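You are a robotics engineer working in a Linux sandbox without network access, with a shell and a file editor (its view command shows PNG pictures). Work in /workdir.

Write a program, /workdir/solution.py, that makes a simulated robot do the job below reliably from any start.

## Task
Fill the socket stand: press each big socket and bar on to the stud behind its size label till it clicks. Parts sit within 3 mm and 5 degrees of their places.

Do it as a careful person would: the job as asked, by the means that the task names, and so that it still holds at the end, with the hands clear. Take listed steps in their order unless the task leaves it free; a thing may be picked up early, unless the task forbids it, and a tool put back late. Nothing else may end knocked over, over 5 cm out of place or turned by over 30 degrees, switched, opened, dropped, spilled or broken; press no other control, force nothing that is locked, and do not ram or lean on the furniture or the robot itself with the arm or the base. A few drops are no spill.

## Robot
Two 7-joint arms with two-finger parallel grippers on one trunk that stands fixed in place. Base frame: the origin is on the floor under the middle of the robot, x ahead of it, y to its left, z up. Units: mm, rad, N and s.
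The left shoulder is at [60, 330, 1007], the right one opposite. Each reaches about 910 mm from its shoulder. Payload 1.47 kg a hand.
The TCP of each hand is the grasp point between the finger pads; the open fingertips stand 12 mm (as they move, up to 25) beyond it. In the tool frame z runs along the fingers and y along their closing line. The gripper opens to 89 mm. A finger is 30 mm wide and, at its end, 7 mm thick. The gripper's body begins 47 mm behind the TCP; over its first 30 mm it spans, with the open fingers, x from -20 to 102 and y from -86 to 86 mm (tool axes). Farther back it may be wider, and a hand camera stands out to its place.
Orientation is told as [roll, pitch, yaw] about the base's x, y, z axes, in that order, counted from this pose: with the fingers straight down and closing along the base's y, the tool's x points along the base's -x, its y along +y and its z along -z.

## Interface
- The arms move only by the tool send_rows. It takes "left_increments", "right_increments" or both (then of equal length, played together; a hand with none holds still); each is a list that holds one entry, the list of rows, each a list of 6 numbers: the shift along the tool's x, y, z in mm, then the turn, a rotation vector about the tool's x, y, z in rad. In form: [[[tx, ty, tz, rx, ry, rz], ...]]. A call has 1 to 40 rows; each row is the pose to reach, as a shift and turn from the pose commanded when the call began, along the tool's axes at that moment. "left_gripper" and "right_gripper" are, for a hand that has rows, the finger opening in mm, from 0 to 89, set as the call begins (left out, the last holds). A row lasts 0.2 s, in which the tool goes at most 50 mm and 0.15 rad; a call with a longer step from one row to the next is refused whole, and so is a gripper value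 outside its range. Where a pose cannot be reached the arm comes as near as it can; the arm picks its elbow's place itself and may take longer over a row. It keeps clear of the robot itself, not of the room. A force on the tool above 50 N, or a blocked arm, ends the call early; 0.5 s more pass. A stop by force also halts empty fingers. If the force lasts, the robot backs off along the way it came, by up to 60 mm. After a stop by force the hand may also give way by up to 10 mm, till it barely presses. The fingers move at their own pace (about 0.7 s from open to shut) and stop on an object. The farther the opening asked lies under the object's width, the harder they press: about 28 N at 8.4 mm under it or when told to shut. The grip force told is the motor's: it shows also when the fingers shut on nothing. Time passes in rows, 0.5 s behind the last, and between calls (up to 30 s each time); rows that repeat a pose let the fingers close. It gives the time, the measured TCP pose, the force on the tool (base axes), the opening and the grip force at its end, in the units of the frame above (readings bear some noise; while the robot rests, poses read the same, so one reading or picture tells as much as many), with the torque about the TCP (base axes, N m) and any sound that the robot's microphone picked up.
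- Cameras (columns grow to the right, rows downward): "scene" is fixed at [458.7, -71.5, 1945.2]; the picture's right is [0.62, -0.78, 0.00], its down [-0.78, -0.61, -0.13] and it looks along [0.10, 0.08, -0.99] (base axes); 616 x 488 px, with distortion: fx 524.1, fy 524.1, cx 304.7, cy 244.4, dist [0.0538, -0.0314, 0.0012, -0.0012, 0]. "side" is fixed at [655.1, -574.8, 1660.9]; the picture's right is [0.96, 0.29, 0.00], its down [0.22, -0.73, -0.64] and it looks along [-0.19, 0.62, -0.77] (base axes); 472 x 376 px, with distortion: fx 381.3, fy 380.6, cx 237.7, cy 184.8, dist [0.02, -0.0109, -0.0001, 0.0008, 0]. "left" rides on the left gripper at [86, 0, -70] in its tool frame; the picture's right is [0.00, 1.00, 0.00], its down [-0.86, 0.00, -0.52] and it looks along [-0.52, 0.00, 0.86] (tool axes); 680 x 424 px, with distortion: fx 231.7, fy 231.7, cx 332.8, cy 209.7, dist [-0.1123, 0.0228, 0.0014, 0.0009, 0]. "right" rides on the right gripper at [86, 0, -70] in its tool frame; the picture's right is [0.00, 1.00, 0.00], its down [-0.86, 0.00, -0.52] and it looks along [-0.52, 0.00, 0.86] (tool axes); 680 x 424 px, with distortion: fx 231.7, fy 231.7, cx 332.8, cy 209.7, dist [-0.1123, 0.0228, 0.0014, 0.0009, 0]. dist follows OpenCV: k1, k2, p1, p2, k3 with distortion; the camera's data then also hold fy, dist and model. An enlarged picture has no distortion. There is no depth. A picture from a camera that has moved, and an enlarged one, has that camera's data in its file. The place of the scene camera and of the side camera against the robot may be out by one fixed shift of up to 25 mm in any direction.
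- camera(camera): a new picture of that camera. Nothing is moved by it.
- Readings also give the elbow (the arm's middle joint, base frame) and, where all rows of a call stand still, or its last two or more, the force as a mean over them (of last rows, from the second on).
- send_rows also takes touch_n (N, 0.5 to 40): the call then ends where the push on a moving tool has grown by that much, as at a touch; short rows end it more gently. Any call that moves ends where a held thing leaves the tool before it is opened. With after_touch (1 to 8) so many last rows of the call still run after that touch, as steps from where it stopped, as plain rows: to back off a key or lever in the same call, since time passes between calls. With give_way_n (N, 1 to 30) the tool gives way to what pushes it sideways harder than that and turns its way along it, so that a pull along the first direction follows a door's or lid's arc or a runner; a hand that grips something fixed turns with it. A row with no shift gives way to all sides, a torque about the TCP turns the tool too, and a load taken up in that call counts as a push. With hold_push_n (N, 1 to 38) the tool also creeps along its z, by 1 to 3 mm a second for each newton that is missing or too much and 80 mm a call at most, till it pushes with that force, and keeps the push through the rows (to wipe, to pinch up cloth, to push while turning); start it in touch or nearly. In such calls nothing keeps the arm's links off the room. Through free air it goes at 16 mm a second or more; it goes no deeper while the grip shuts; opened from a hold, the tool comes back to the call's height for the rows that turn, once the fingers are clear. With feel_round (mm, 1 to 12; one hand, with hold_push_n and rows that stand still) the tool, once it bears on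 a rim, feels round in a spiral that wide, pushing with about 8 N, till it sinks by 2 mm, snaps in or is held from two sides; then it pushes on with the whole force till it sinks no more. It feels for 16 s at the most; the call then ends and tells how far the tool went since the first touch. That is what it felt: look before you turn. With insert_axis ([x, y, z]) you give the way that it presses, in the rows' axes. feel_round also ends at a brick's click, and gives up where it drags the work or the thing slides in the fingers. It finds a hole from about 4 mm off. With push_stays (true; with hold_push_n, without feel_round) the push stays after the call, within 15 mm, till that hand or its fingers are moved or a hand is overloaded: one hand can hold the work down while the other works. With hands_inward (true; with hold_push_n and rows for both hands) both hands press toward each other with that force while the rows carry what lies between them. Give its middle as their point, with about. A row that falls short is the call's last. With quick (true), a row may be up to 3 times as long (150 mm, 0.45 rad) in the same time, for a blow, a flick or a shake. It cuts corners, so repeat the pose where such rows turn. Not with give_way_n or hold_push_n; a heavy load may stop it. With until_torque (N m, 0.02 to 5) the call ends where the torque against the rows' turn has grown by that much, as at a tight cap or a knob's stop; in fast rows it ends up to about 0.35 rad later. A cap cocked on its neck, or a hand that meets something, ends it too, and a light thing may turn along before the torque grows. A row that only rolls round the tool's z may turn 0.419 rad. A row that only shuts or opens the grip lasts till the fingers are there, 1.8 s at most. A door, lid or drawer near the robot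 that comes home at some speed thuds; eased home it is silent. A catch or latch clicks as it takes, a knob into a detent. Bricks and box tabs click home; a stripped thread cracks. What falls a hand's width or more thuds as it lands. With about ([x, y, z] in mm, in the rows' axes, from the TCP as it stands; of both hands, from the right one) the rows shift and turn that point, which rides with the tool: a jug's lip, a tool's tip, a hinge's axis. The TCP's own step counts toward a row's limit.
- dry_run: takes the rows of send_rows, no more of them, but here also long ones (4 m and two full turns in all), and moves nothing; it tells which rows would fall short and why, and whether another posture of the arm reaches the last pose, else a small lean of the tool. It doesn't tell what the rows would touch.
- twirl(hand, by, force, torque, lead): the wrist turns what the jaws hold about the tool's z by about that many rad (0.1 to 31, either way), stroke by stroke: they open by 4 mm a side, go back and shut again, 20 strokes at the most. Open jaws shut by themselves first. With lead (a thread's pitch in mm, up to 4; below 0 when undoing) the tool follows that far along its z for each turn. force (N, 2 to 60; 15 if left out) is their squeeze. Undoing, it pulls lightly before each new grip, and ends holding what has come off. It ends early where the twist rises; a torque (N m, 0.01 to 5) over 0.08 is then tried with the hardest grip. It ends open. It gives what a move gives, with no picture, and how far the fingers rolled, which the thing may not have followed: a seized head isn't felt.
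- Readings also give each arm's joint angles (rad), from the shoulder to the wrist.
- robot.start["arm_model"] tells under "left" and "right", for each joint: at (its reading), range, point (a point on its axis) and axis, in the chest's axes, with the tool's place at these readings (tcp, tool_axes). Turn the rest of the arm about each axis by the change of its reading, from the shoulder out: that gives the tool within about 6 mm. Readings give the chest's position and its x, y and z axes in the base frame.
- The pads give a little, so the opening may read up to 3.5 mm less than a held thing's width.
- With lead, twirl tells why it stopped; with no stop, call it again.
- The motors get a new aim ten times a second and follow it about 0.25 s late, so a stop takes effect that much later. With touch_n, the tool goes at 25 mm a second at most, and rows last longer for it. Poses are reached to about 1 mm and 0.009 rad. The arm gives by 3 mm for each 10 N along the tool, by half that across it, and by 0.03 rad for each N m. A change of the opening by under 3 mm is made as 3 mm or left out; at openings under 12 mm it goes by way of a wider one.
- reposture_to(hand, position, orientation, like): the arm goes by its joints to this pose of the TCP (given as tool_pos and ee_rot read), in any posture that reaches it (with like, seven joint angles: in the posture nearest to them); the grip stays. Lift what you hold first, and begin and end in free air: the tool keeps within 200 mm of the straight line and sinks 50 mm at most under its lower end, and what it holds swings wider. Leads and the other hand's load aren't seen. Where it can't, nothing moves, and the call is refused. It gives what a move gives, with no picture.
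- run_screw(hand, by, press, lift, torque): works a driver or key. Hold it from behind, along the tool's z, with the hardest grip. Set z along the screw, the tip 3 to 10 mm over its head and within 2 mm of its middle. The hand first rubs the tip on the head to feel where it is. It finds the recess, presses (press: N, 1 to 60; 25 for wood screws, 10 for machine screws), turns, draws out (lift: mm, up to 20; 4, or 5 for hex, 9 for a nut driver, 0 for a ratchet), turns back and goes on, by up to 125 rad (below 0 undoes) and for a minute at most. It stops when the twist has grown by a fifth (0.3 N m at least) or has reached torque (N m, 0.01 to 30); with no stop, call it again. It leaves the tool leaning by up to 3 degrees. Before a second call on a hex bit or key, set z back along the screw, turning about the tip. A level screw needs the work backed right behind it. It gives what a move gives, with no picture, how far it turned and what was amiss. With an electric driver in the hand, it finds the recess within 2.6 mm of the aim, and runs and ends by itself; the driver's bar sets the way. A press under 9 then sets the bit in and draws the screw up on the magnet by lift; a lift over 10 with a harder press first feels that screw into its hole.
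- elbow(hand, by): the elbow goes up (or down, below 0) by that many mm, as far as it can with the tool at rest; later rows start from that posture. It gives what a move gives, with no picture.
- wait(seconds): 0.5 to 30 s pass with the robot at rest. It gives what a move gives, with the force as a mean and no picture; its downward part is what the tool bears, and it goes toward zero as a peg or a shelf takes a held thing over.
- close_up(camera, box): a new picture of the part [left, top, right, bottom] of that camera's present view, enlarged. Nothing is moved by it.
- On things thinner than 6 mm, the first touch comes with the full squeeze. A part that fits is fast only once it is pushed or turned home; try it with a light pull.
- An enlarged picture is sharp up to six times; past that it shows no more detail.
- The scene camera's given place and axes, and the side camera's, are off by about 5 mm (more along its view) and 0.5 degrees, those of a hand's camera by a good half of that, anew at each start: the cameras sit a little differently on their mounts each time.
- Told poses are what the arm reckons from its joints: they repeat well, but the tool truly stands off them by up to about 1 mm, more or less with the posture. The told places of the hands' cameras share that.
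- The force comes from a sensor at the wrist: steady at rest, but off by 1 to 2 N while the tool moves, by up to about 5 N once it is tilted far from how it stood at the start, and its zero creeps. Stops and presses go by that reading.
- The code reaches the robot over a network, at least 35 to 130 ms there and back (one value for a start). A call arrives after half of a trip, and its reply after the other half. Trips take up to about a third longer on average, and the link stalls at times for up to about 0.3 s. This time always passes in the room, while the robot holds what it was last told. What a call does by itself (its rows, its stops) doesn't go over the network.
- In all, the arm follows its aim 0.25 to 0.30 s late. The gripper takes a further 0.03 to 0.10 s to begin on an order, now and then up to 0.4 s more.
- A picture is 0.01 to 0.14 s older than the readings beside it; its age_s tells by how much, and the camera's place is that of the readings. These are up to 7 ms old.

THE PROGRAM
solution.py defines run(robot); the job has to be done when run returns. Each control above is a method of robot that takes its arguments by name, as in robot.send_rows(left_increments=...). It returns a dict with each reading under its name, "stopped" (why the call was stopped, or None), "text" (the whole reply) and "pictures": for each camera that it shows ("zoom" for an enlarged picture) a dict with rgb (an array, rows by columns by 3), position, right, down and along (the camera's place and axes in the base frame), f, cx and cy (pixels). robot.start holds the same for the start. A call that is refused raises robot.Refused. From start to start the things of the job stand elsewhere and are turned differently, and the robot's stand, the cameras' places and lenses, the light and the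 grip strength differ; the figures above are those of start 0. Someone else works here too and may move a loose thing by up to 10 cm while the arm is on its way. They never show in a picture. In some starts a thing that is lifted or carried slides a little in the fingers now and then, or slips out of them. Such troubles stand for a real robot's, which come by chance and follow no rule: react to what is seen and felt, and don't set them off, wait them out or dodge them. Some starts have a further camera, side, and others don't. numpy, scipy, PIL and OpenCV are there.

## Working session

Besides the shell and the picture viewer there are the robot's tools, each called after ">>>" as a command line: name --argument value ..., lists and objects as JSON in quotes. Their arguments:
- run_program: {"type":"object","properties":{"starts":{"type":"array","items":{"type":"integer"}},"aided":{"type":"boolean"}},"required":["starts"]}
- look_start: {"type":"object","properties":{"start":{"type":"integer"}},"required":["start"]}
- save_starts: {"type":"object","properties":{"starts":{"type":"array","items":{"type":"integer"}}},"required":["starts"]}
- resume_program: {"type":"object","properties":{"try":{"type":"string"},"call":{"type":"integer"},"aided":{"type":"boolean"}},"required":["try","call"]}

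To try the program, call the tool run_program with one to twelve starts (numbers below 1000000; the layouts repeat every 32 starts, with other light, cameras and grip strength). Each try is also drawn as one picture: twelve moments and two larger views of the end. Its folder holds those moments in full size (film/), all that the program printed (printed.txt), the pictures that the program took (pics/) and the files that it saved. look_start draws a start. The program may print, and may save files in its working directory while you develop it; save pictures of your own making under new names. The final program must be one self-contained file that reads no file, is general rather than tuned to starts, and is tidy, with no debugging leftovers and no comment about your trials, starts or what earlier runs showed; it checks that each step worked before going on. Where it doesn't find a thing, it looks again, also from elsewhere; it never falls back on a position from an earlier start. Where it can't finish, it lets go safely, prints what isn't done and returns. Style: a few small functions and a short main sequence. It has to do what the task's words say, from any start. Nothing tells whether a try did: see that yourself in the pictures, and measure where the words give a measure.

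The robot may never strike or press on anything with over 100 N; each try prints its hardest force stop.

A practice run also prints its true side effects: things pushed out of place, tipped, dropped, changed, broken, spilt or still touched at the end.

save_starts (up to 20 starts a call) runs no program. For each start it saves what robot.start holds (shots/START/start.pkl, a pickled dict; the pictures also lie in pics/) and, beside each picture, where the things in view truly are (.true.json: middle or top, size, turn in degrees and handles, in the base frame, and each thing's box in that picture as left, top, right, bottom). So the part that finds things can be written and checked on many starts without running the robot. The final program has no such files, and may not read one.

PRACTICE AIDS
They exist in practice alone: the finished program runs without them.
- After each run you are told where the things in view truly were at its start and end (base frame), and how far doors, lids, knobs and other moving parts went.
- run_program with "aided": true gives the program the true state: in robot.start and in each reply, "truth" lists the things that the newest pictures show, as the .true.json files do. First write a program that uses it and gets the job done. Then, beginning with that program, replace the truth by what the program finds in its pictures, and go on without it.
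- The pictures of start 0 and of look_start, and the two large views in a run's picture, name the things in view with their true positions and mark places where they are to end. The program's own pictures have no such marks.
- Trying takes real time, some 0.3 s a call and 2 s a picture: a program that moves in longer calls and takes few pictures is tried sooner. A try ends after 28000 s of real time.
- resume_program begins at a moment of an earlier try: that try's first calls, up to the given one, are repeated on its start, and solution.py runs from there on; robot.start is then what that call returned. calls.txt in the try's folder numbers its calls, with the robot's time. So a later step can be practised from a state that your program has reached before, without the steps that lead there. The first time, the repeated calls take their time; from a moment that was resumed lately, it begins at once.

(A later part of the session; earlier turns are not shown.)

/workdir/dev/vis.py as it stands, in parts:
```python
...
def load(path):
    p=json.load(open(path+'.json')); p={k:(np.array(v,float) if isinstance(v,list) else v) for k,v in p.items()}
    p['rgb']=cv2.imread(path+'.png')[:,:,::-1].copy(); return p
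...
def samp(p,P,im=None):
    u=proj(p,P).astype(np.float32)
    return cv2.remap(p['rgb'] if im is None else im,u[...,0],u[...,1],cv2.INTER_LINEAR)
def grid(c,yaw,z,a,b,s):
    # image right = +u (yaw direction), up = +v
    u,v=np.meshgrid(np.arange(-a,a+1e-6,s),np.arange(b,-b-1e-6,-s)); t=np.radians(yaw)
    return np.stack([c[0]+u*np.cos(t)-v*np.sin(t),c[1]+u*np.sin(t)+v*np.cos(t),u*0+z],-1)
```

```bash
cd /workdir; ls; ls dev runs | head -80; cat dev/lib2.py; cat dev/c1.py; cat dev/vis.py; cat dev/mont.py
```

```text
dev
pics
runs
shots
solution.py
start0
tmp
dev:
c1.py
e1.py
e2.py
e3.py
e4.py
e5.py
lib.py
lib2.py
mk.sh
mk2.sh
mont.py
summ.py
vis.py

runs:
003_start10
004_start0
005_start0
006_start0
007_start0
008_start0
009_start0
010_start1
010_start13
010_start2
010_start24
010_start4
010_start5
011_start10
011_start16
011_start19
011_start2
011_start24
011_start28
011_start4
011_start6
import numpy as np, pickle, cv2, time
from scipy.spatial.transform import Rotation
np.set_printoptions(precision=2,suppress=True,linewidth=200)
DOWN=np.diag([-1.,1,-1])
CAM_AT=np.array([86.,0,-70]); CAM_AXES=np.array([[0,1,0],[-.8554,0,-.518],[-.518,0,.8554]])
def axes(yaw,pitch):
    return Rotation.from_euler('yz',[-pitch,yaw],degrees=True).as_matrix()@np.diag([1.,-1,-1])
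def wrap(a,p=360): return (a+p/2)%p-p/2
class Arm:
    def __init__(s,robot,side):
        s.robot,s.side,s.r=robot,side,robot.start; s.sign=1 if side=='left' else -1
        s.shoulder=np.array([60,330*s.sign,1007.]); s.lens=robot.start['pictures'][side]
        s.pose=np.r_[s.tcp,0,0]; s.pose[3]=s.bearing(s.tcp)+s.sign*np.degrees(s.r[side+'_joint angles'][6]); s.sync()
    tcp=property(lambda s:np.array(s.r[s.side+'_tool_pos']))
    R=property(lambda s:Rotation.from_euler('xyz',s.r[s.side+'_ee_rot']).as_matrix()@DOWN)
    def bearing(s,p): return np.degrees(np.arctan2(p[1]-s.shoulder[1],p[0]-s.shoulder[0]))
    def sync(s):
        R=s.R; yaw=np.degrees(np.arctan2(R[0,1],-R[1,1])); s.pose=np.r_[s.tcp,s.pose[3]+wrap(yaw-s.pose[3]),np.degrees(np.arctan2(R[2,0],-R[2,2]))]
    def rows(s,poses):
        R=axes(*s.pose[3:]); return [[[float(v) for v in np.r_[R.T@(p[:3]-s.pose[:3]),Rotation.from_matrix(R.T@axes(*p[3:])).as_rotvec()]] for p in poses]]
    def move(s,goal,step=45,gap=None,hold=0,**kw):
        goal=np.array(goal,float); d=goal-s.pose; n=int(max(np.linalg.norm(d[:3])/step,np.hypot(*d[3:])/8))+1
        poses=[s.pose+d*(i+1)/n for i in range(n)]+[goal]*hold
        if gap is not None: kw[s.side+'_gripper']=gap
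        for i in range(0,len(poses),20):
            s.r=s.robot.send_rows(**{s.side+'_increments':s.rows(poses[i:i+20])},**kw); s.pose=poses[i:i+20][-1]
            if s.r['stopped'] or np.linalg.norm(s.tcp-s.pose[:3])>4:
                print('short',s.side,goal,s.tcp,s.r['stopped'],[l for l in s.r['text'].split('\n') if 'short' in l]); s.sync(); return False
        return True
    def zoom(s,P,k):
        v=CAM_AXES@(s.R.T@(np.array(P)-s.tcp)-CAM_AT); L=s.lens
        K=np.array([[L['f'],0,L['cx']],[0,L['fy'],L['cy']],[0,0,1]])
        u=cv2.projectPoints(v[None],np.zeros(3),np.zeros(3),K,L['dist'])[0].ravel()
        h=np.array([340,212])/k; u=np.clip(u,h,[680,424]-h)
        z=s.robot.close_up(camera=s.side,box=[int(round(b)) for b in np.r_[u-h,u+h]])
        p=z['pictures']['zoom']; p['tcp']=s.tcp; p['R']=s.R; p['side']=s.side; p['aim']=s.pose.copy(); return p
    def eye(s,c,yaw,pitch): return np.r_[np.array(c)-axes(yaw,pitch)@CAM_AT,yaw,pitch]
def truth(r):
    return {t['name'].replace(' millimetre socket',''):t for t in r['truth']}
def run(robot):
    T=truth(robot.start); out=dict(truth=T,cal=[],survey=[],insp=[],scene=robot.start['pictures']['scene'])
    arms=[Arm(robot,h) for h in ('left','right')]
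    for a in arms: a.move([380,a.sign*480,1180,0,0])
    S=np.array(T['socket stand']['centre']); S[2]=910
    errs=[]
    for a in arms:
        b=a.bearing(S); toward=np.r_[(a.shoulder-S)[:2]/np.linalg.norm((a.shoulder-S)[:2]),0]
        for dy,pitch,back in ((0,25,0),(90,0,130),(-90,0,130),(0,45,130)):
            p=np.r_[S+toward*(back+40),b+dy,pitch]; p[2]=1075
            a.move(p,hold=1); errs.append(np.r_[a.tcp-a.pose[:3],np.degrees(Rotation.from_matrix(a.R@axes(*a.pose[3:]).T).as_rotvec())])
            out['cal'].append(a.zoom(S+toward*30,1.6))
        for dx,dy in ((-70,90),(110,90),(110,260),(-70,260),(-70,430),(110,430)):
            c=[S[0]+dx,S[1]+a.sign*dy,1240]
            far=np.hypot(*(c[:2]-a.shoulder[:2]))
            a.move(a.eye(c,0 if far<700 else a.bearing(c),20 if far<700 else 35),hold=1); errs.append(np.r_[a.tcp-a.pose[:3],np.degrees(Rotation.from_matrix(a.R@axes(*a.pose[3:]).T).as_rotvec())])
            out['survey'].append(a.zoom([c[0],c[1],900],1.7))
        for n,t in T.items():
            c=np.array(t['centre'])
            if n=='socket stand' or (c[1]-S[1])*a.sign<0: continue
            b=a.bearing(c); u=np.array([np.cos(np.radians(b)),np.sin(np.radians(b)),0])
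            e=c-u*(150 if t['tilt']<45 else 40); e[2]=1185
            a.move(a.eye(e,b,45 if t['tilt']<45 else 30),hold=1)
            out['insp'].append((n,a.zoom(c,5)))
        a.move([380,a.sign*480,1180,0,0])
    errs=np.array(errs); print(errs.mean(0),errs.std(0))
    pickle.dump(out,open('data.pkl','wb'))
import json,cv2,numpy as np
np.set_printoptions(precision=2,suppress=True,linewidth=200)
def load(path):
    p=json.load(open(path+'.json')); p={k:(np.array(v,float) if isinstance(v,list) else v) for k,v in p.items()}
    p['rgb']=cv2.imread(path+'.png')[:,:,::-1].copy(); return p
def proj(p,P):
    c=(np.asarray(P,float)-p['position'])@np.array([p['right'],p['down'],p['along']]).T
    x,y=c[...,0]/c[...,2],c[...,1]/c[...,2]
    if 'dist' in p:
        k1,k2,p1,p2,_=p['dist']; r=x*x+y*y; g=1+k1*r+k2*r*r
        x,y=x*g+2*p1*x*y+p2*(r+2*x*x),y*g+p1*(r+2*y*y)+2*p2*x*y
    return np.stack([x*p['f']+p['cx'],y*p.get('fy',p['f'])+p['cy']],-1)
def samp(p,P,im=None):
    u=proj(p,P).astype(np.float32)
    return cv2.remap(p['rgb'] if im is None else im,u[...,0],u[...,1],cv2.INTER_LINEAR)
def grid(c,yaw,z,a,b,s):
    # image right = +u (yaw direction), up = +v
    u,v=np.meshgrid(np.arange(-a,a+1e-6,s),np.arange(b,-b-1e-6,-s)); t=np.radians(yaw)
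    return np.stack([c[0]+u*np.cos(t)-v*np.sin(t),c[1]+u*np.sin(t)+v*np.cos(t),u*0+z],-1)
import sys,cv2,numpy as np,glob,os
# mont.py out cols w h files...
out,cols,w,h=sys.argv[1],int(sys.argv[2]),int(sys.argv[3]),int(sys.argv[4])
ims=[]
for f in sys.argv[5:]:
    im=cv2.imread(f); k=min(w/im.shape[1],h/im.shape[0]); im=cv2.resize(im,None,fx=k,fy=k,interpolation=cv2.INTER_AREA if k<1 else cv2.INTER_CUBIC)[:h,:w]
    c=np.zeros((h,w,3),np.uint8); c[:im.shape[0],:im.shape[1]]=im
    cv2.putText(c,os.path.basename(f)[:-4],(3,14),0,.5,(0,255,255),1); ims.append(c)
while len(ims)%cols: ims.append(np.zeros((h,w,3),np.uint8))
cv2.imwrite(out,np.vstack([np.hstack(ims[i:i+cols]) for i in range(0,len(ims),cols)]))
```

View /workdir/start0/pics/000_scene.png

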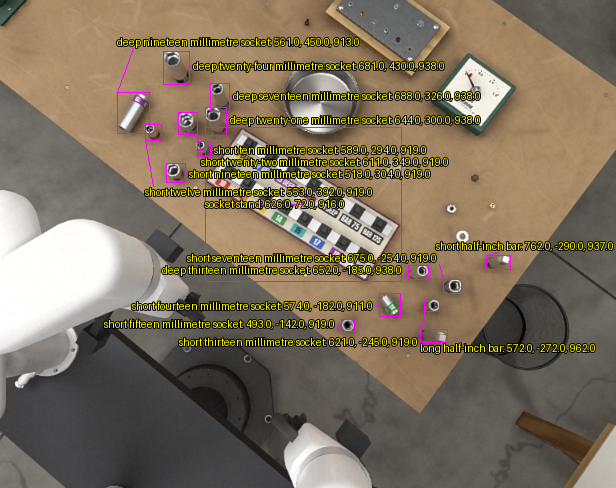

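```bash
cd /workdir; cat > tmp/v1.py <<'E'
import pickle,cv2,numpy as np,sys
d=pickle.load(open('runs/011_start%s/data.pkl'%sys.argv[1],'rb'))
def mont(ps,cols,w,h):
    ims=[cv2.resize(p['rgb'][:,:,::-1],(w,h),interpolation=cv2.INTER_AREA) for p in ps]
    while len(ims)%cols: ims.append(ims[0]*0)
    return np.vstack([np.hstack(ims[i:i+cols]) for i in range(0,len(ims),cols)])
cv2.imwrite('tmp/a.png',mont(d['cal'][:4]+d['survey'],4,480,300))
cv2.imwrite('tmp/b.png',mont([p for n,p in d['insp']],4,480,300))
p=d['survey'][0]; print({k:(v if k!='rgb' else v.shape) for k,v in p.items()})
print([n for n,p in d['insp']]); print(d['insp'][0][1]['rgb'].shape,d['insp'][0][1]['f'])
print(d['truth']['socket stand'])
print(list(d['truth'].values())[1])
E
python3 tmp/v1.py 2
```

```text
{'position': array([ 499.1,  164.4, 1240.2]), 'right': array([ 2.e-04, -1.e+00, -1.e-04]), 'down': array([-9.816e-01, -1.000e-04,  1.913e-01]), 'along': array([-1.913e-01,  1.000e-04, -9.816e-01]), 'f': 343.8, 'cx': 341.0, 'cy': 291.9, 'age_s': 0.027, 'rgb': (423, 680, 3), 'tcp': array([ 442.5,  163.3, 1145.3]), 'R': array([[ 9.39028154e-01,  9.04977045e-04,  3.43839070e-01],
       [ 1.49554783e-03, -9.99997827e-01, -1.45238421e-03],
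       [ 3.43837009e-01,  1.87805744e-03, -9.39027467e-01]]), 'side': 'left', 'aim': array([ 442.12784465,  163.        , 1144.80778422,    0.        ,
         20.        ])}
['short ten', 'short twelve', 'short nineteen', 'short twenty-two', 'deep seventeen', 'deep nineteen', 'deep twenty-one', 'deep twenty-four', 'short thirteen', 'short fourteen', 'short fifteen', 'short seventeen', 'deep thirteen', 'short half-inch bar', 'long half-inch bar']
(423, 680, 3) 1124.6
{'name': 'socket stand', 'centre': [569.0, 73.0, 916.0], 'size': [372.0, 132.0, 33.0], 'yaw': -99.0, 'tilt': 0, 'foot_top_z': [900.0, 933.0]}
{'name': 'short ten millimetre socket', 'centre': [600.0, 301.0, 911.0], 'size': [22.0, 22.0, 38.0], 'yaw': 153.0, 'tilt': 90, 'foot_top_z': [900.0, 922.0]}
```

View /workdir/tmp/a.png

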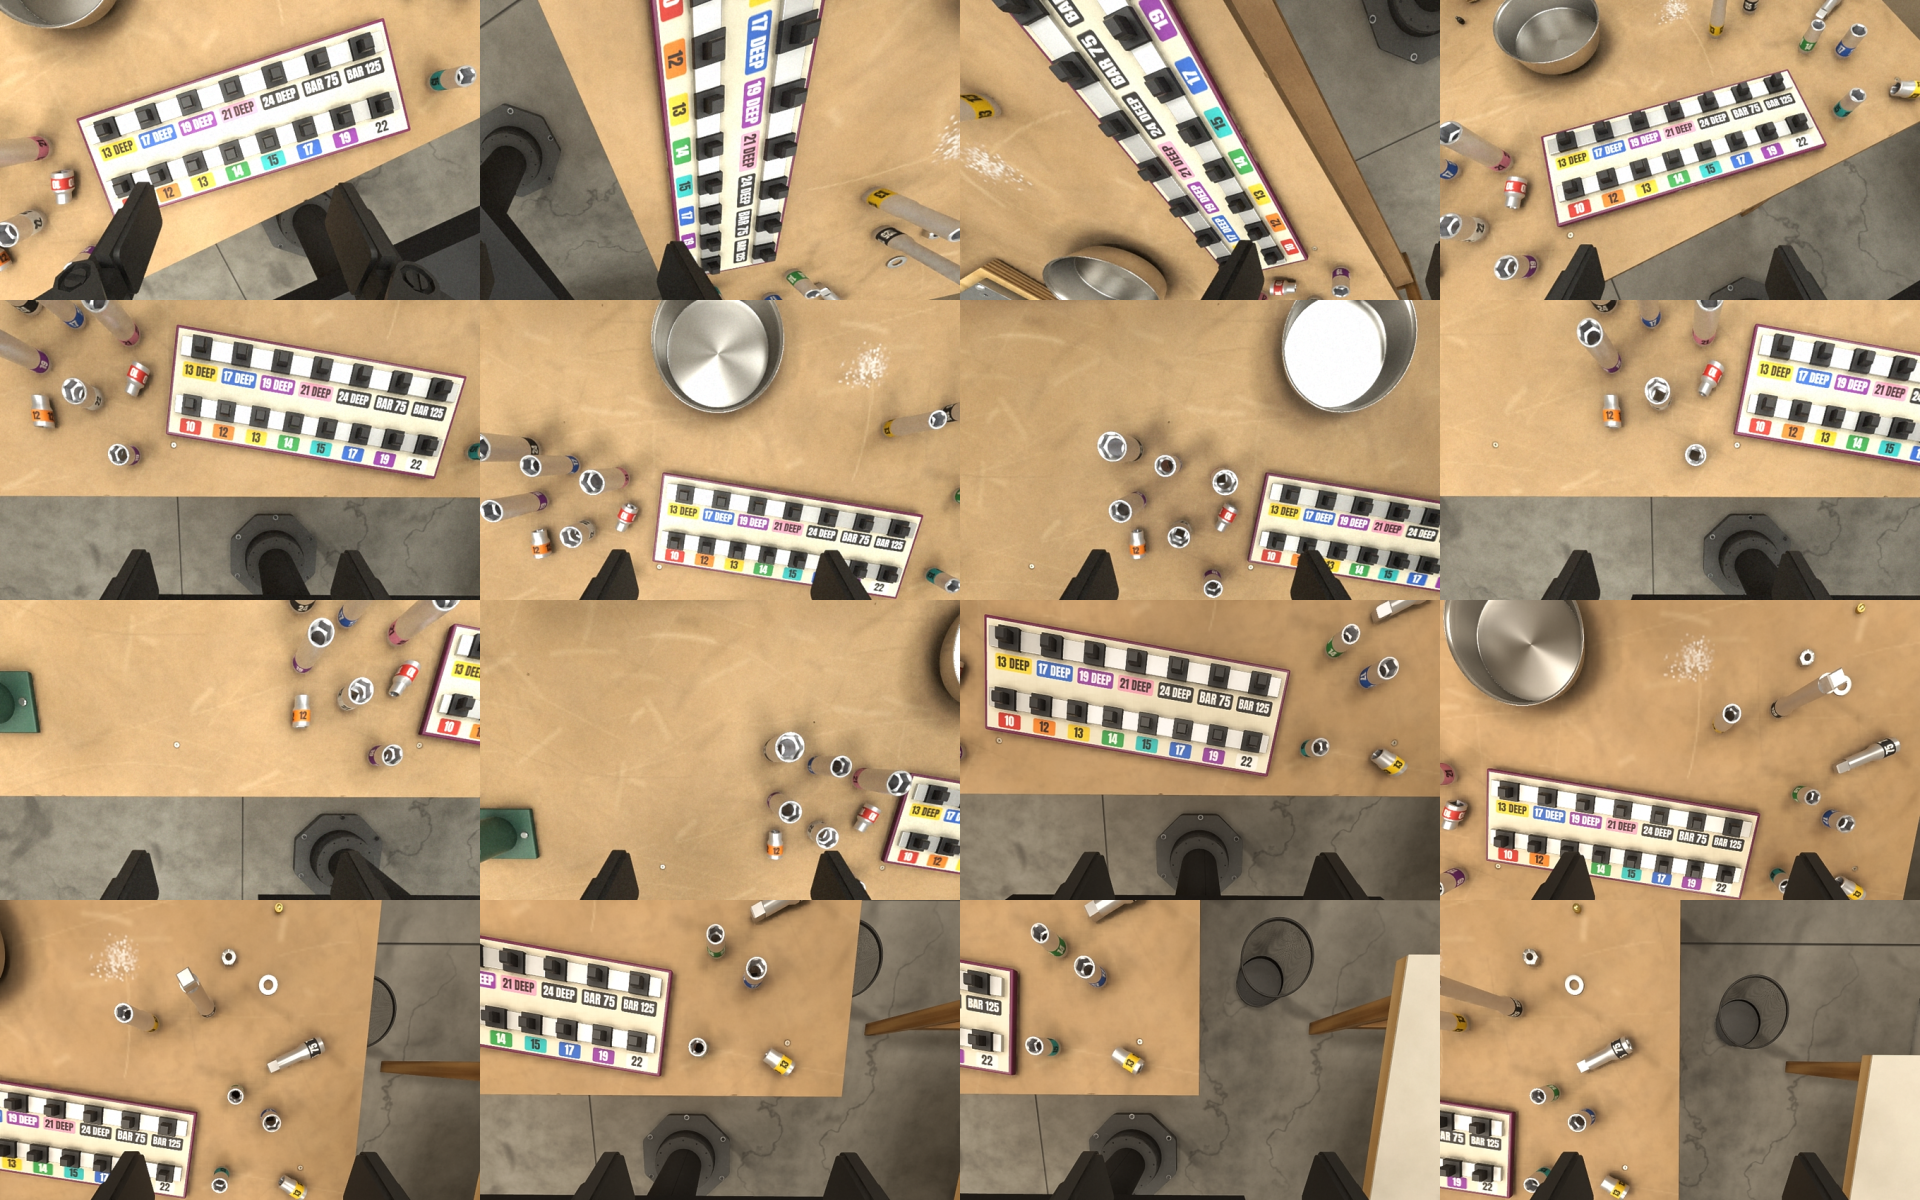

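View /workdir/tmp/b.png

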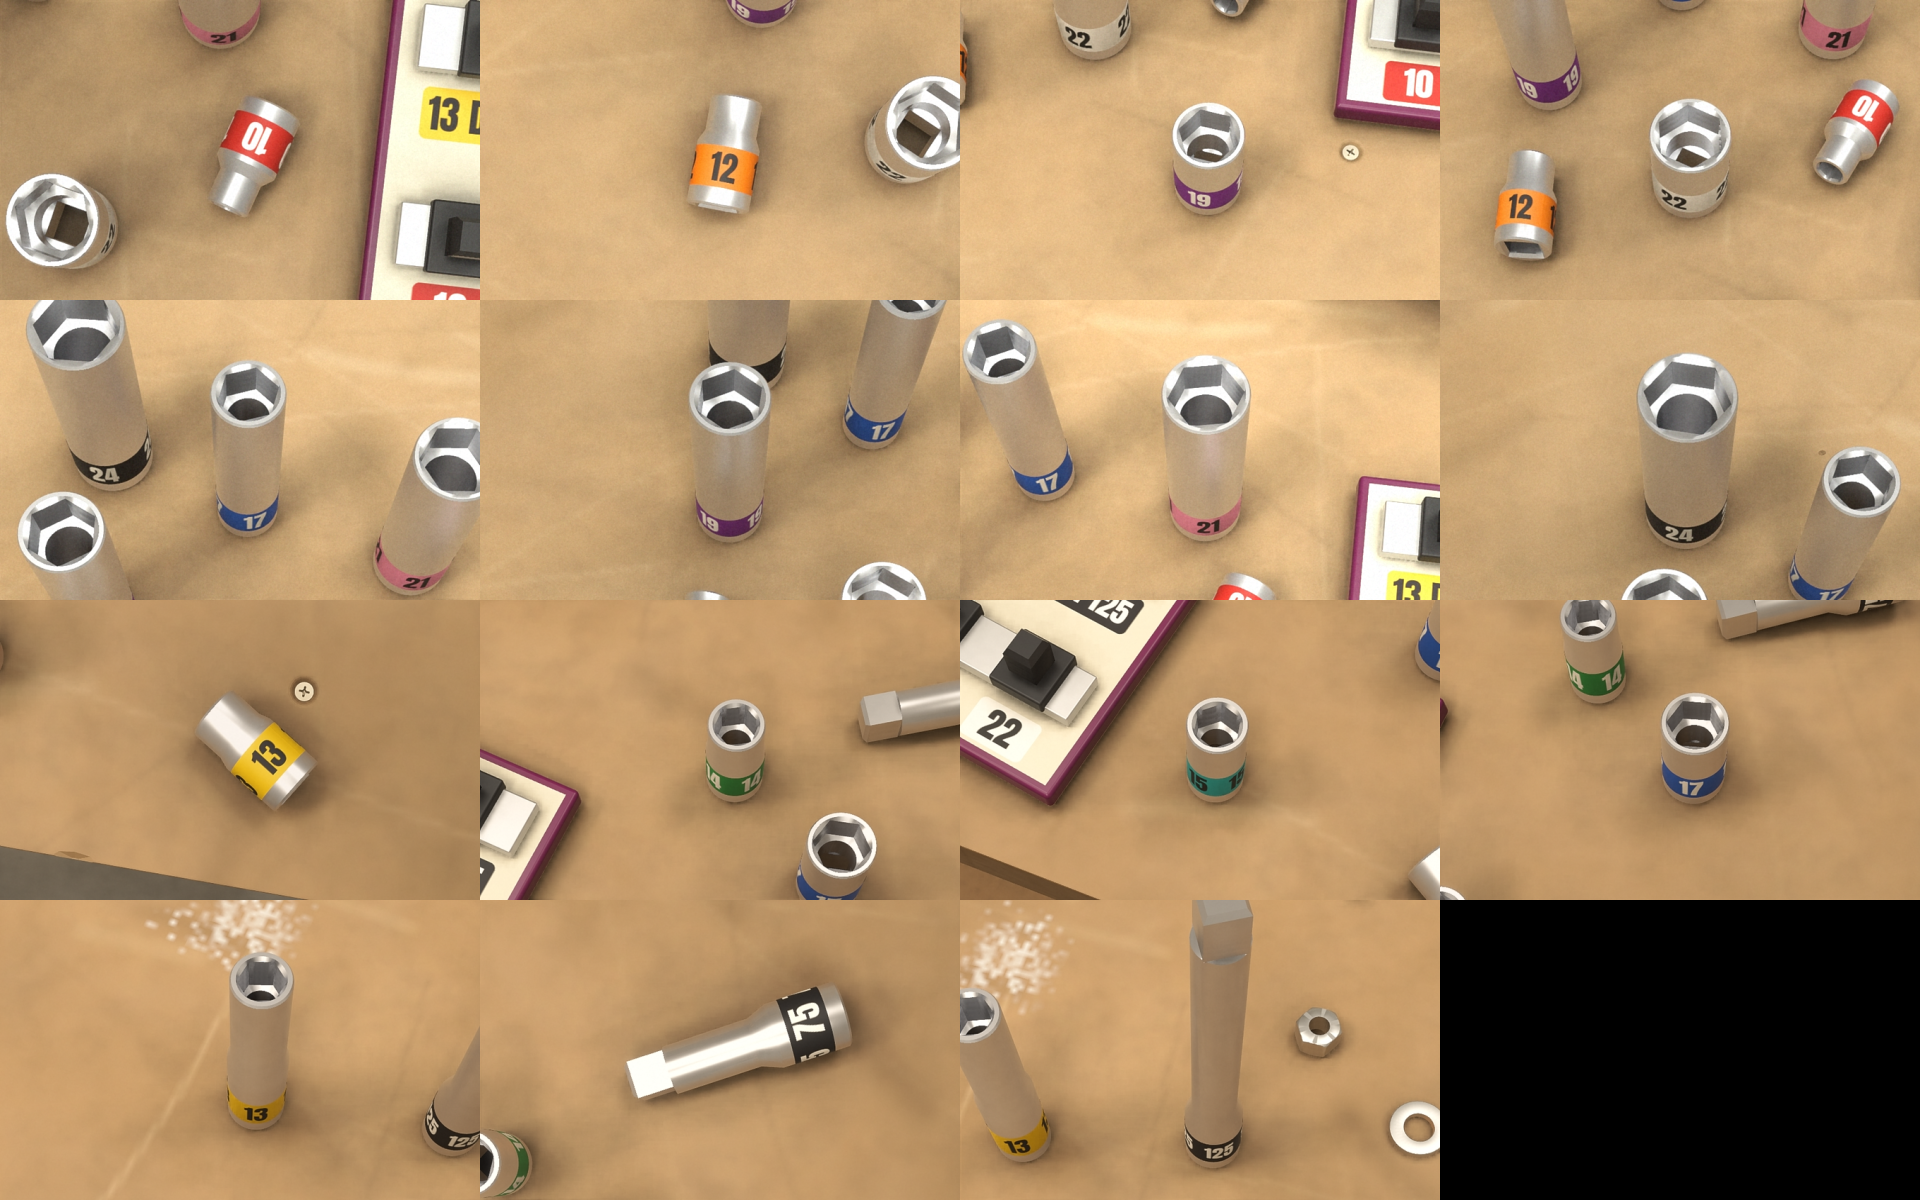

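```bash
cd /workdir; cat > tmp/v2.py <<'E'
import pickle,cv2,numpy as np,sys
sys.path.insert(0,'dev'); from vis import *
ims=[]
for s in (2,6,10,19):
    d=pickle.load(open('runs/011_start%d/data.pkl'%s,'rb')); t=d['truth']['socket stand']
    for p in (d['survey'][0],d['scene']):
        ims.append(samp(p,grid(t['centre'],t['yaw'],909.5,200,80,.45))[:,:,::-1])
cv2.imwrite('tmp/a.png',np.vstack([np.hstack(ims[i:i+2]) for i in range(0,8,2)]))
E
python3 tmp/v2.py
```

```text
(no output)
```

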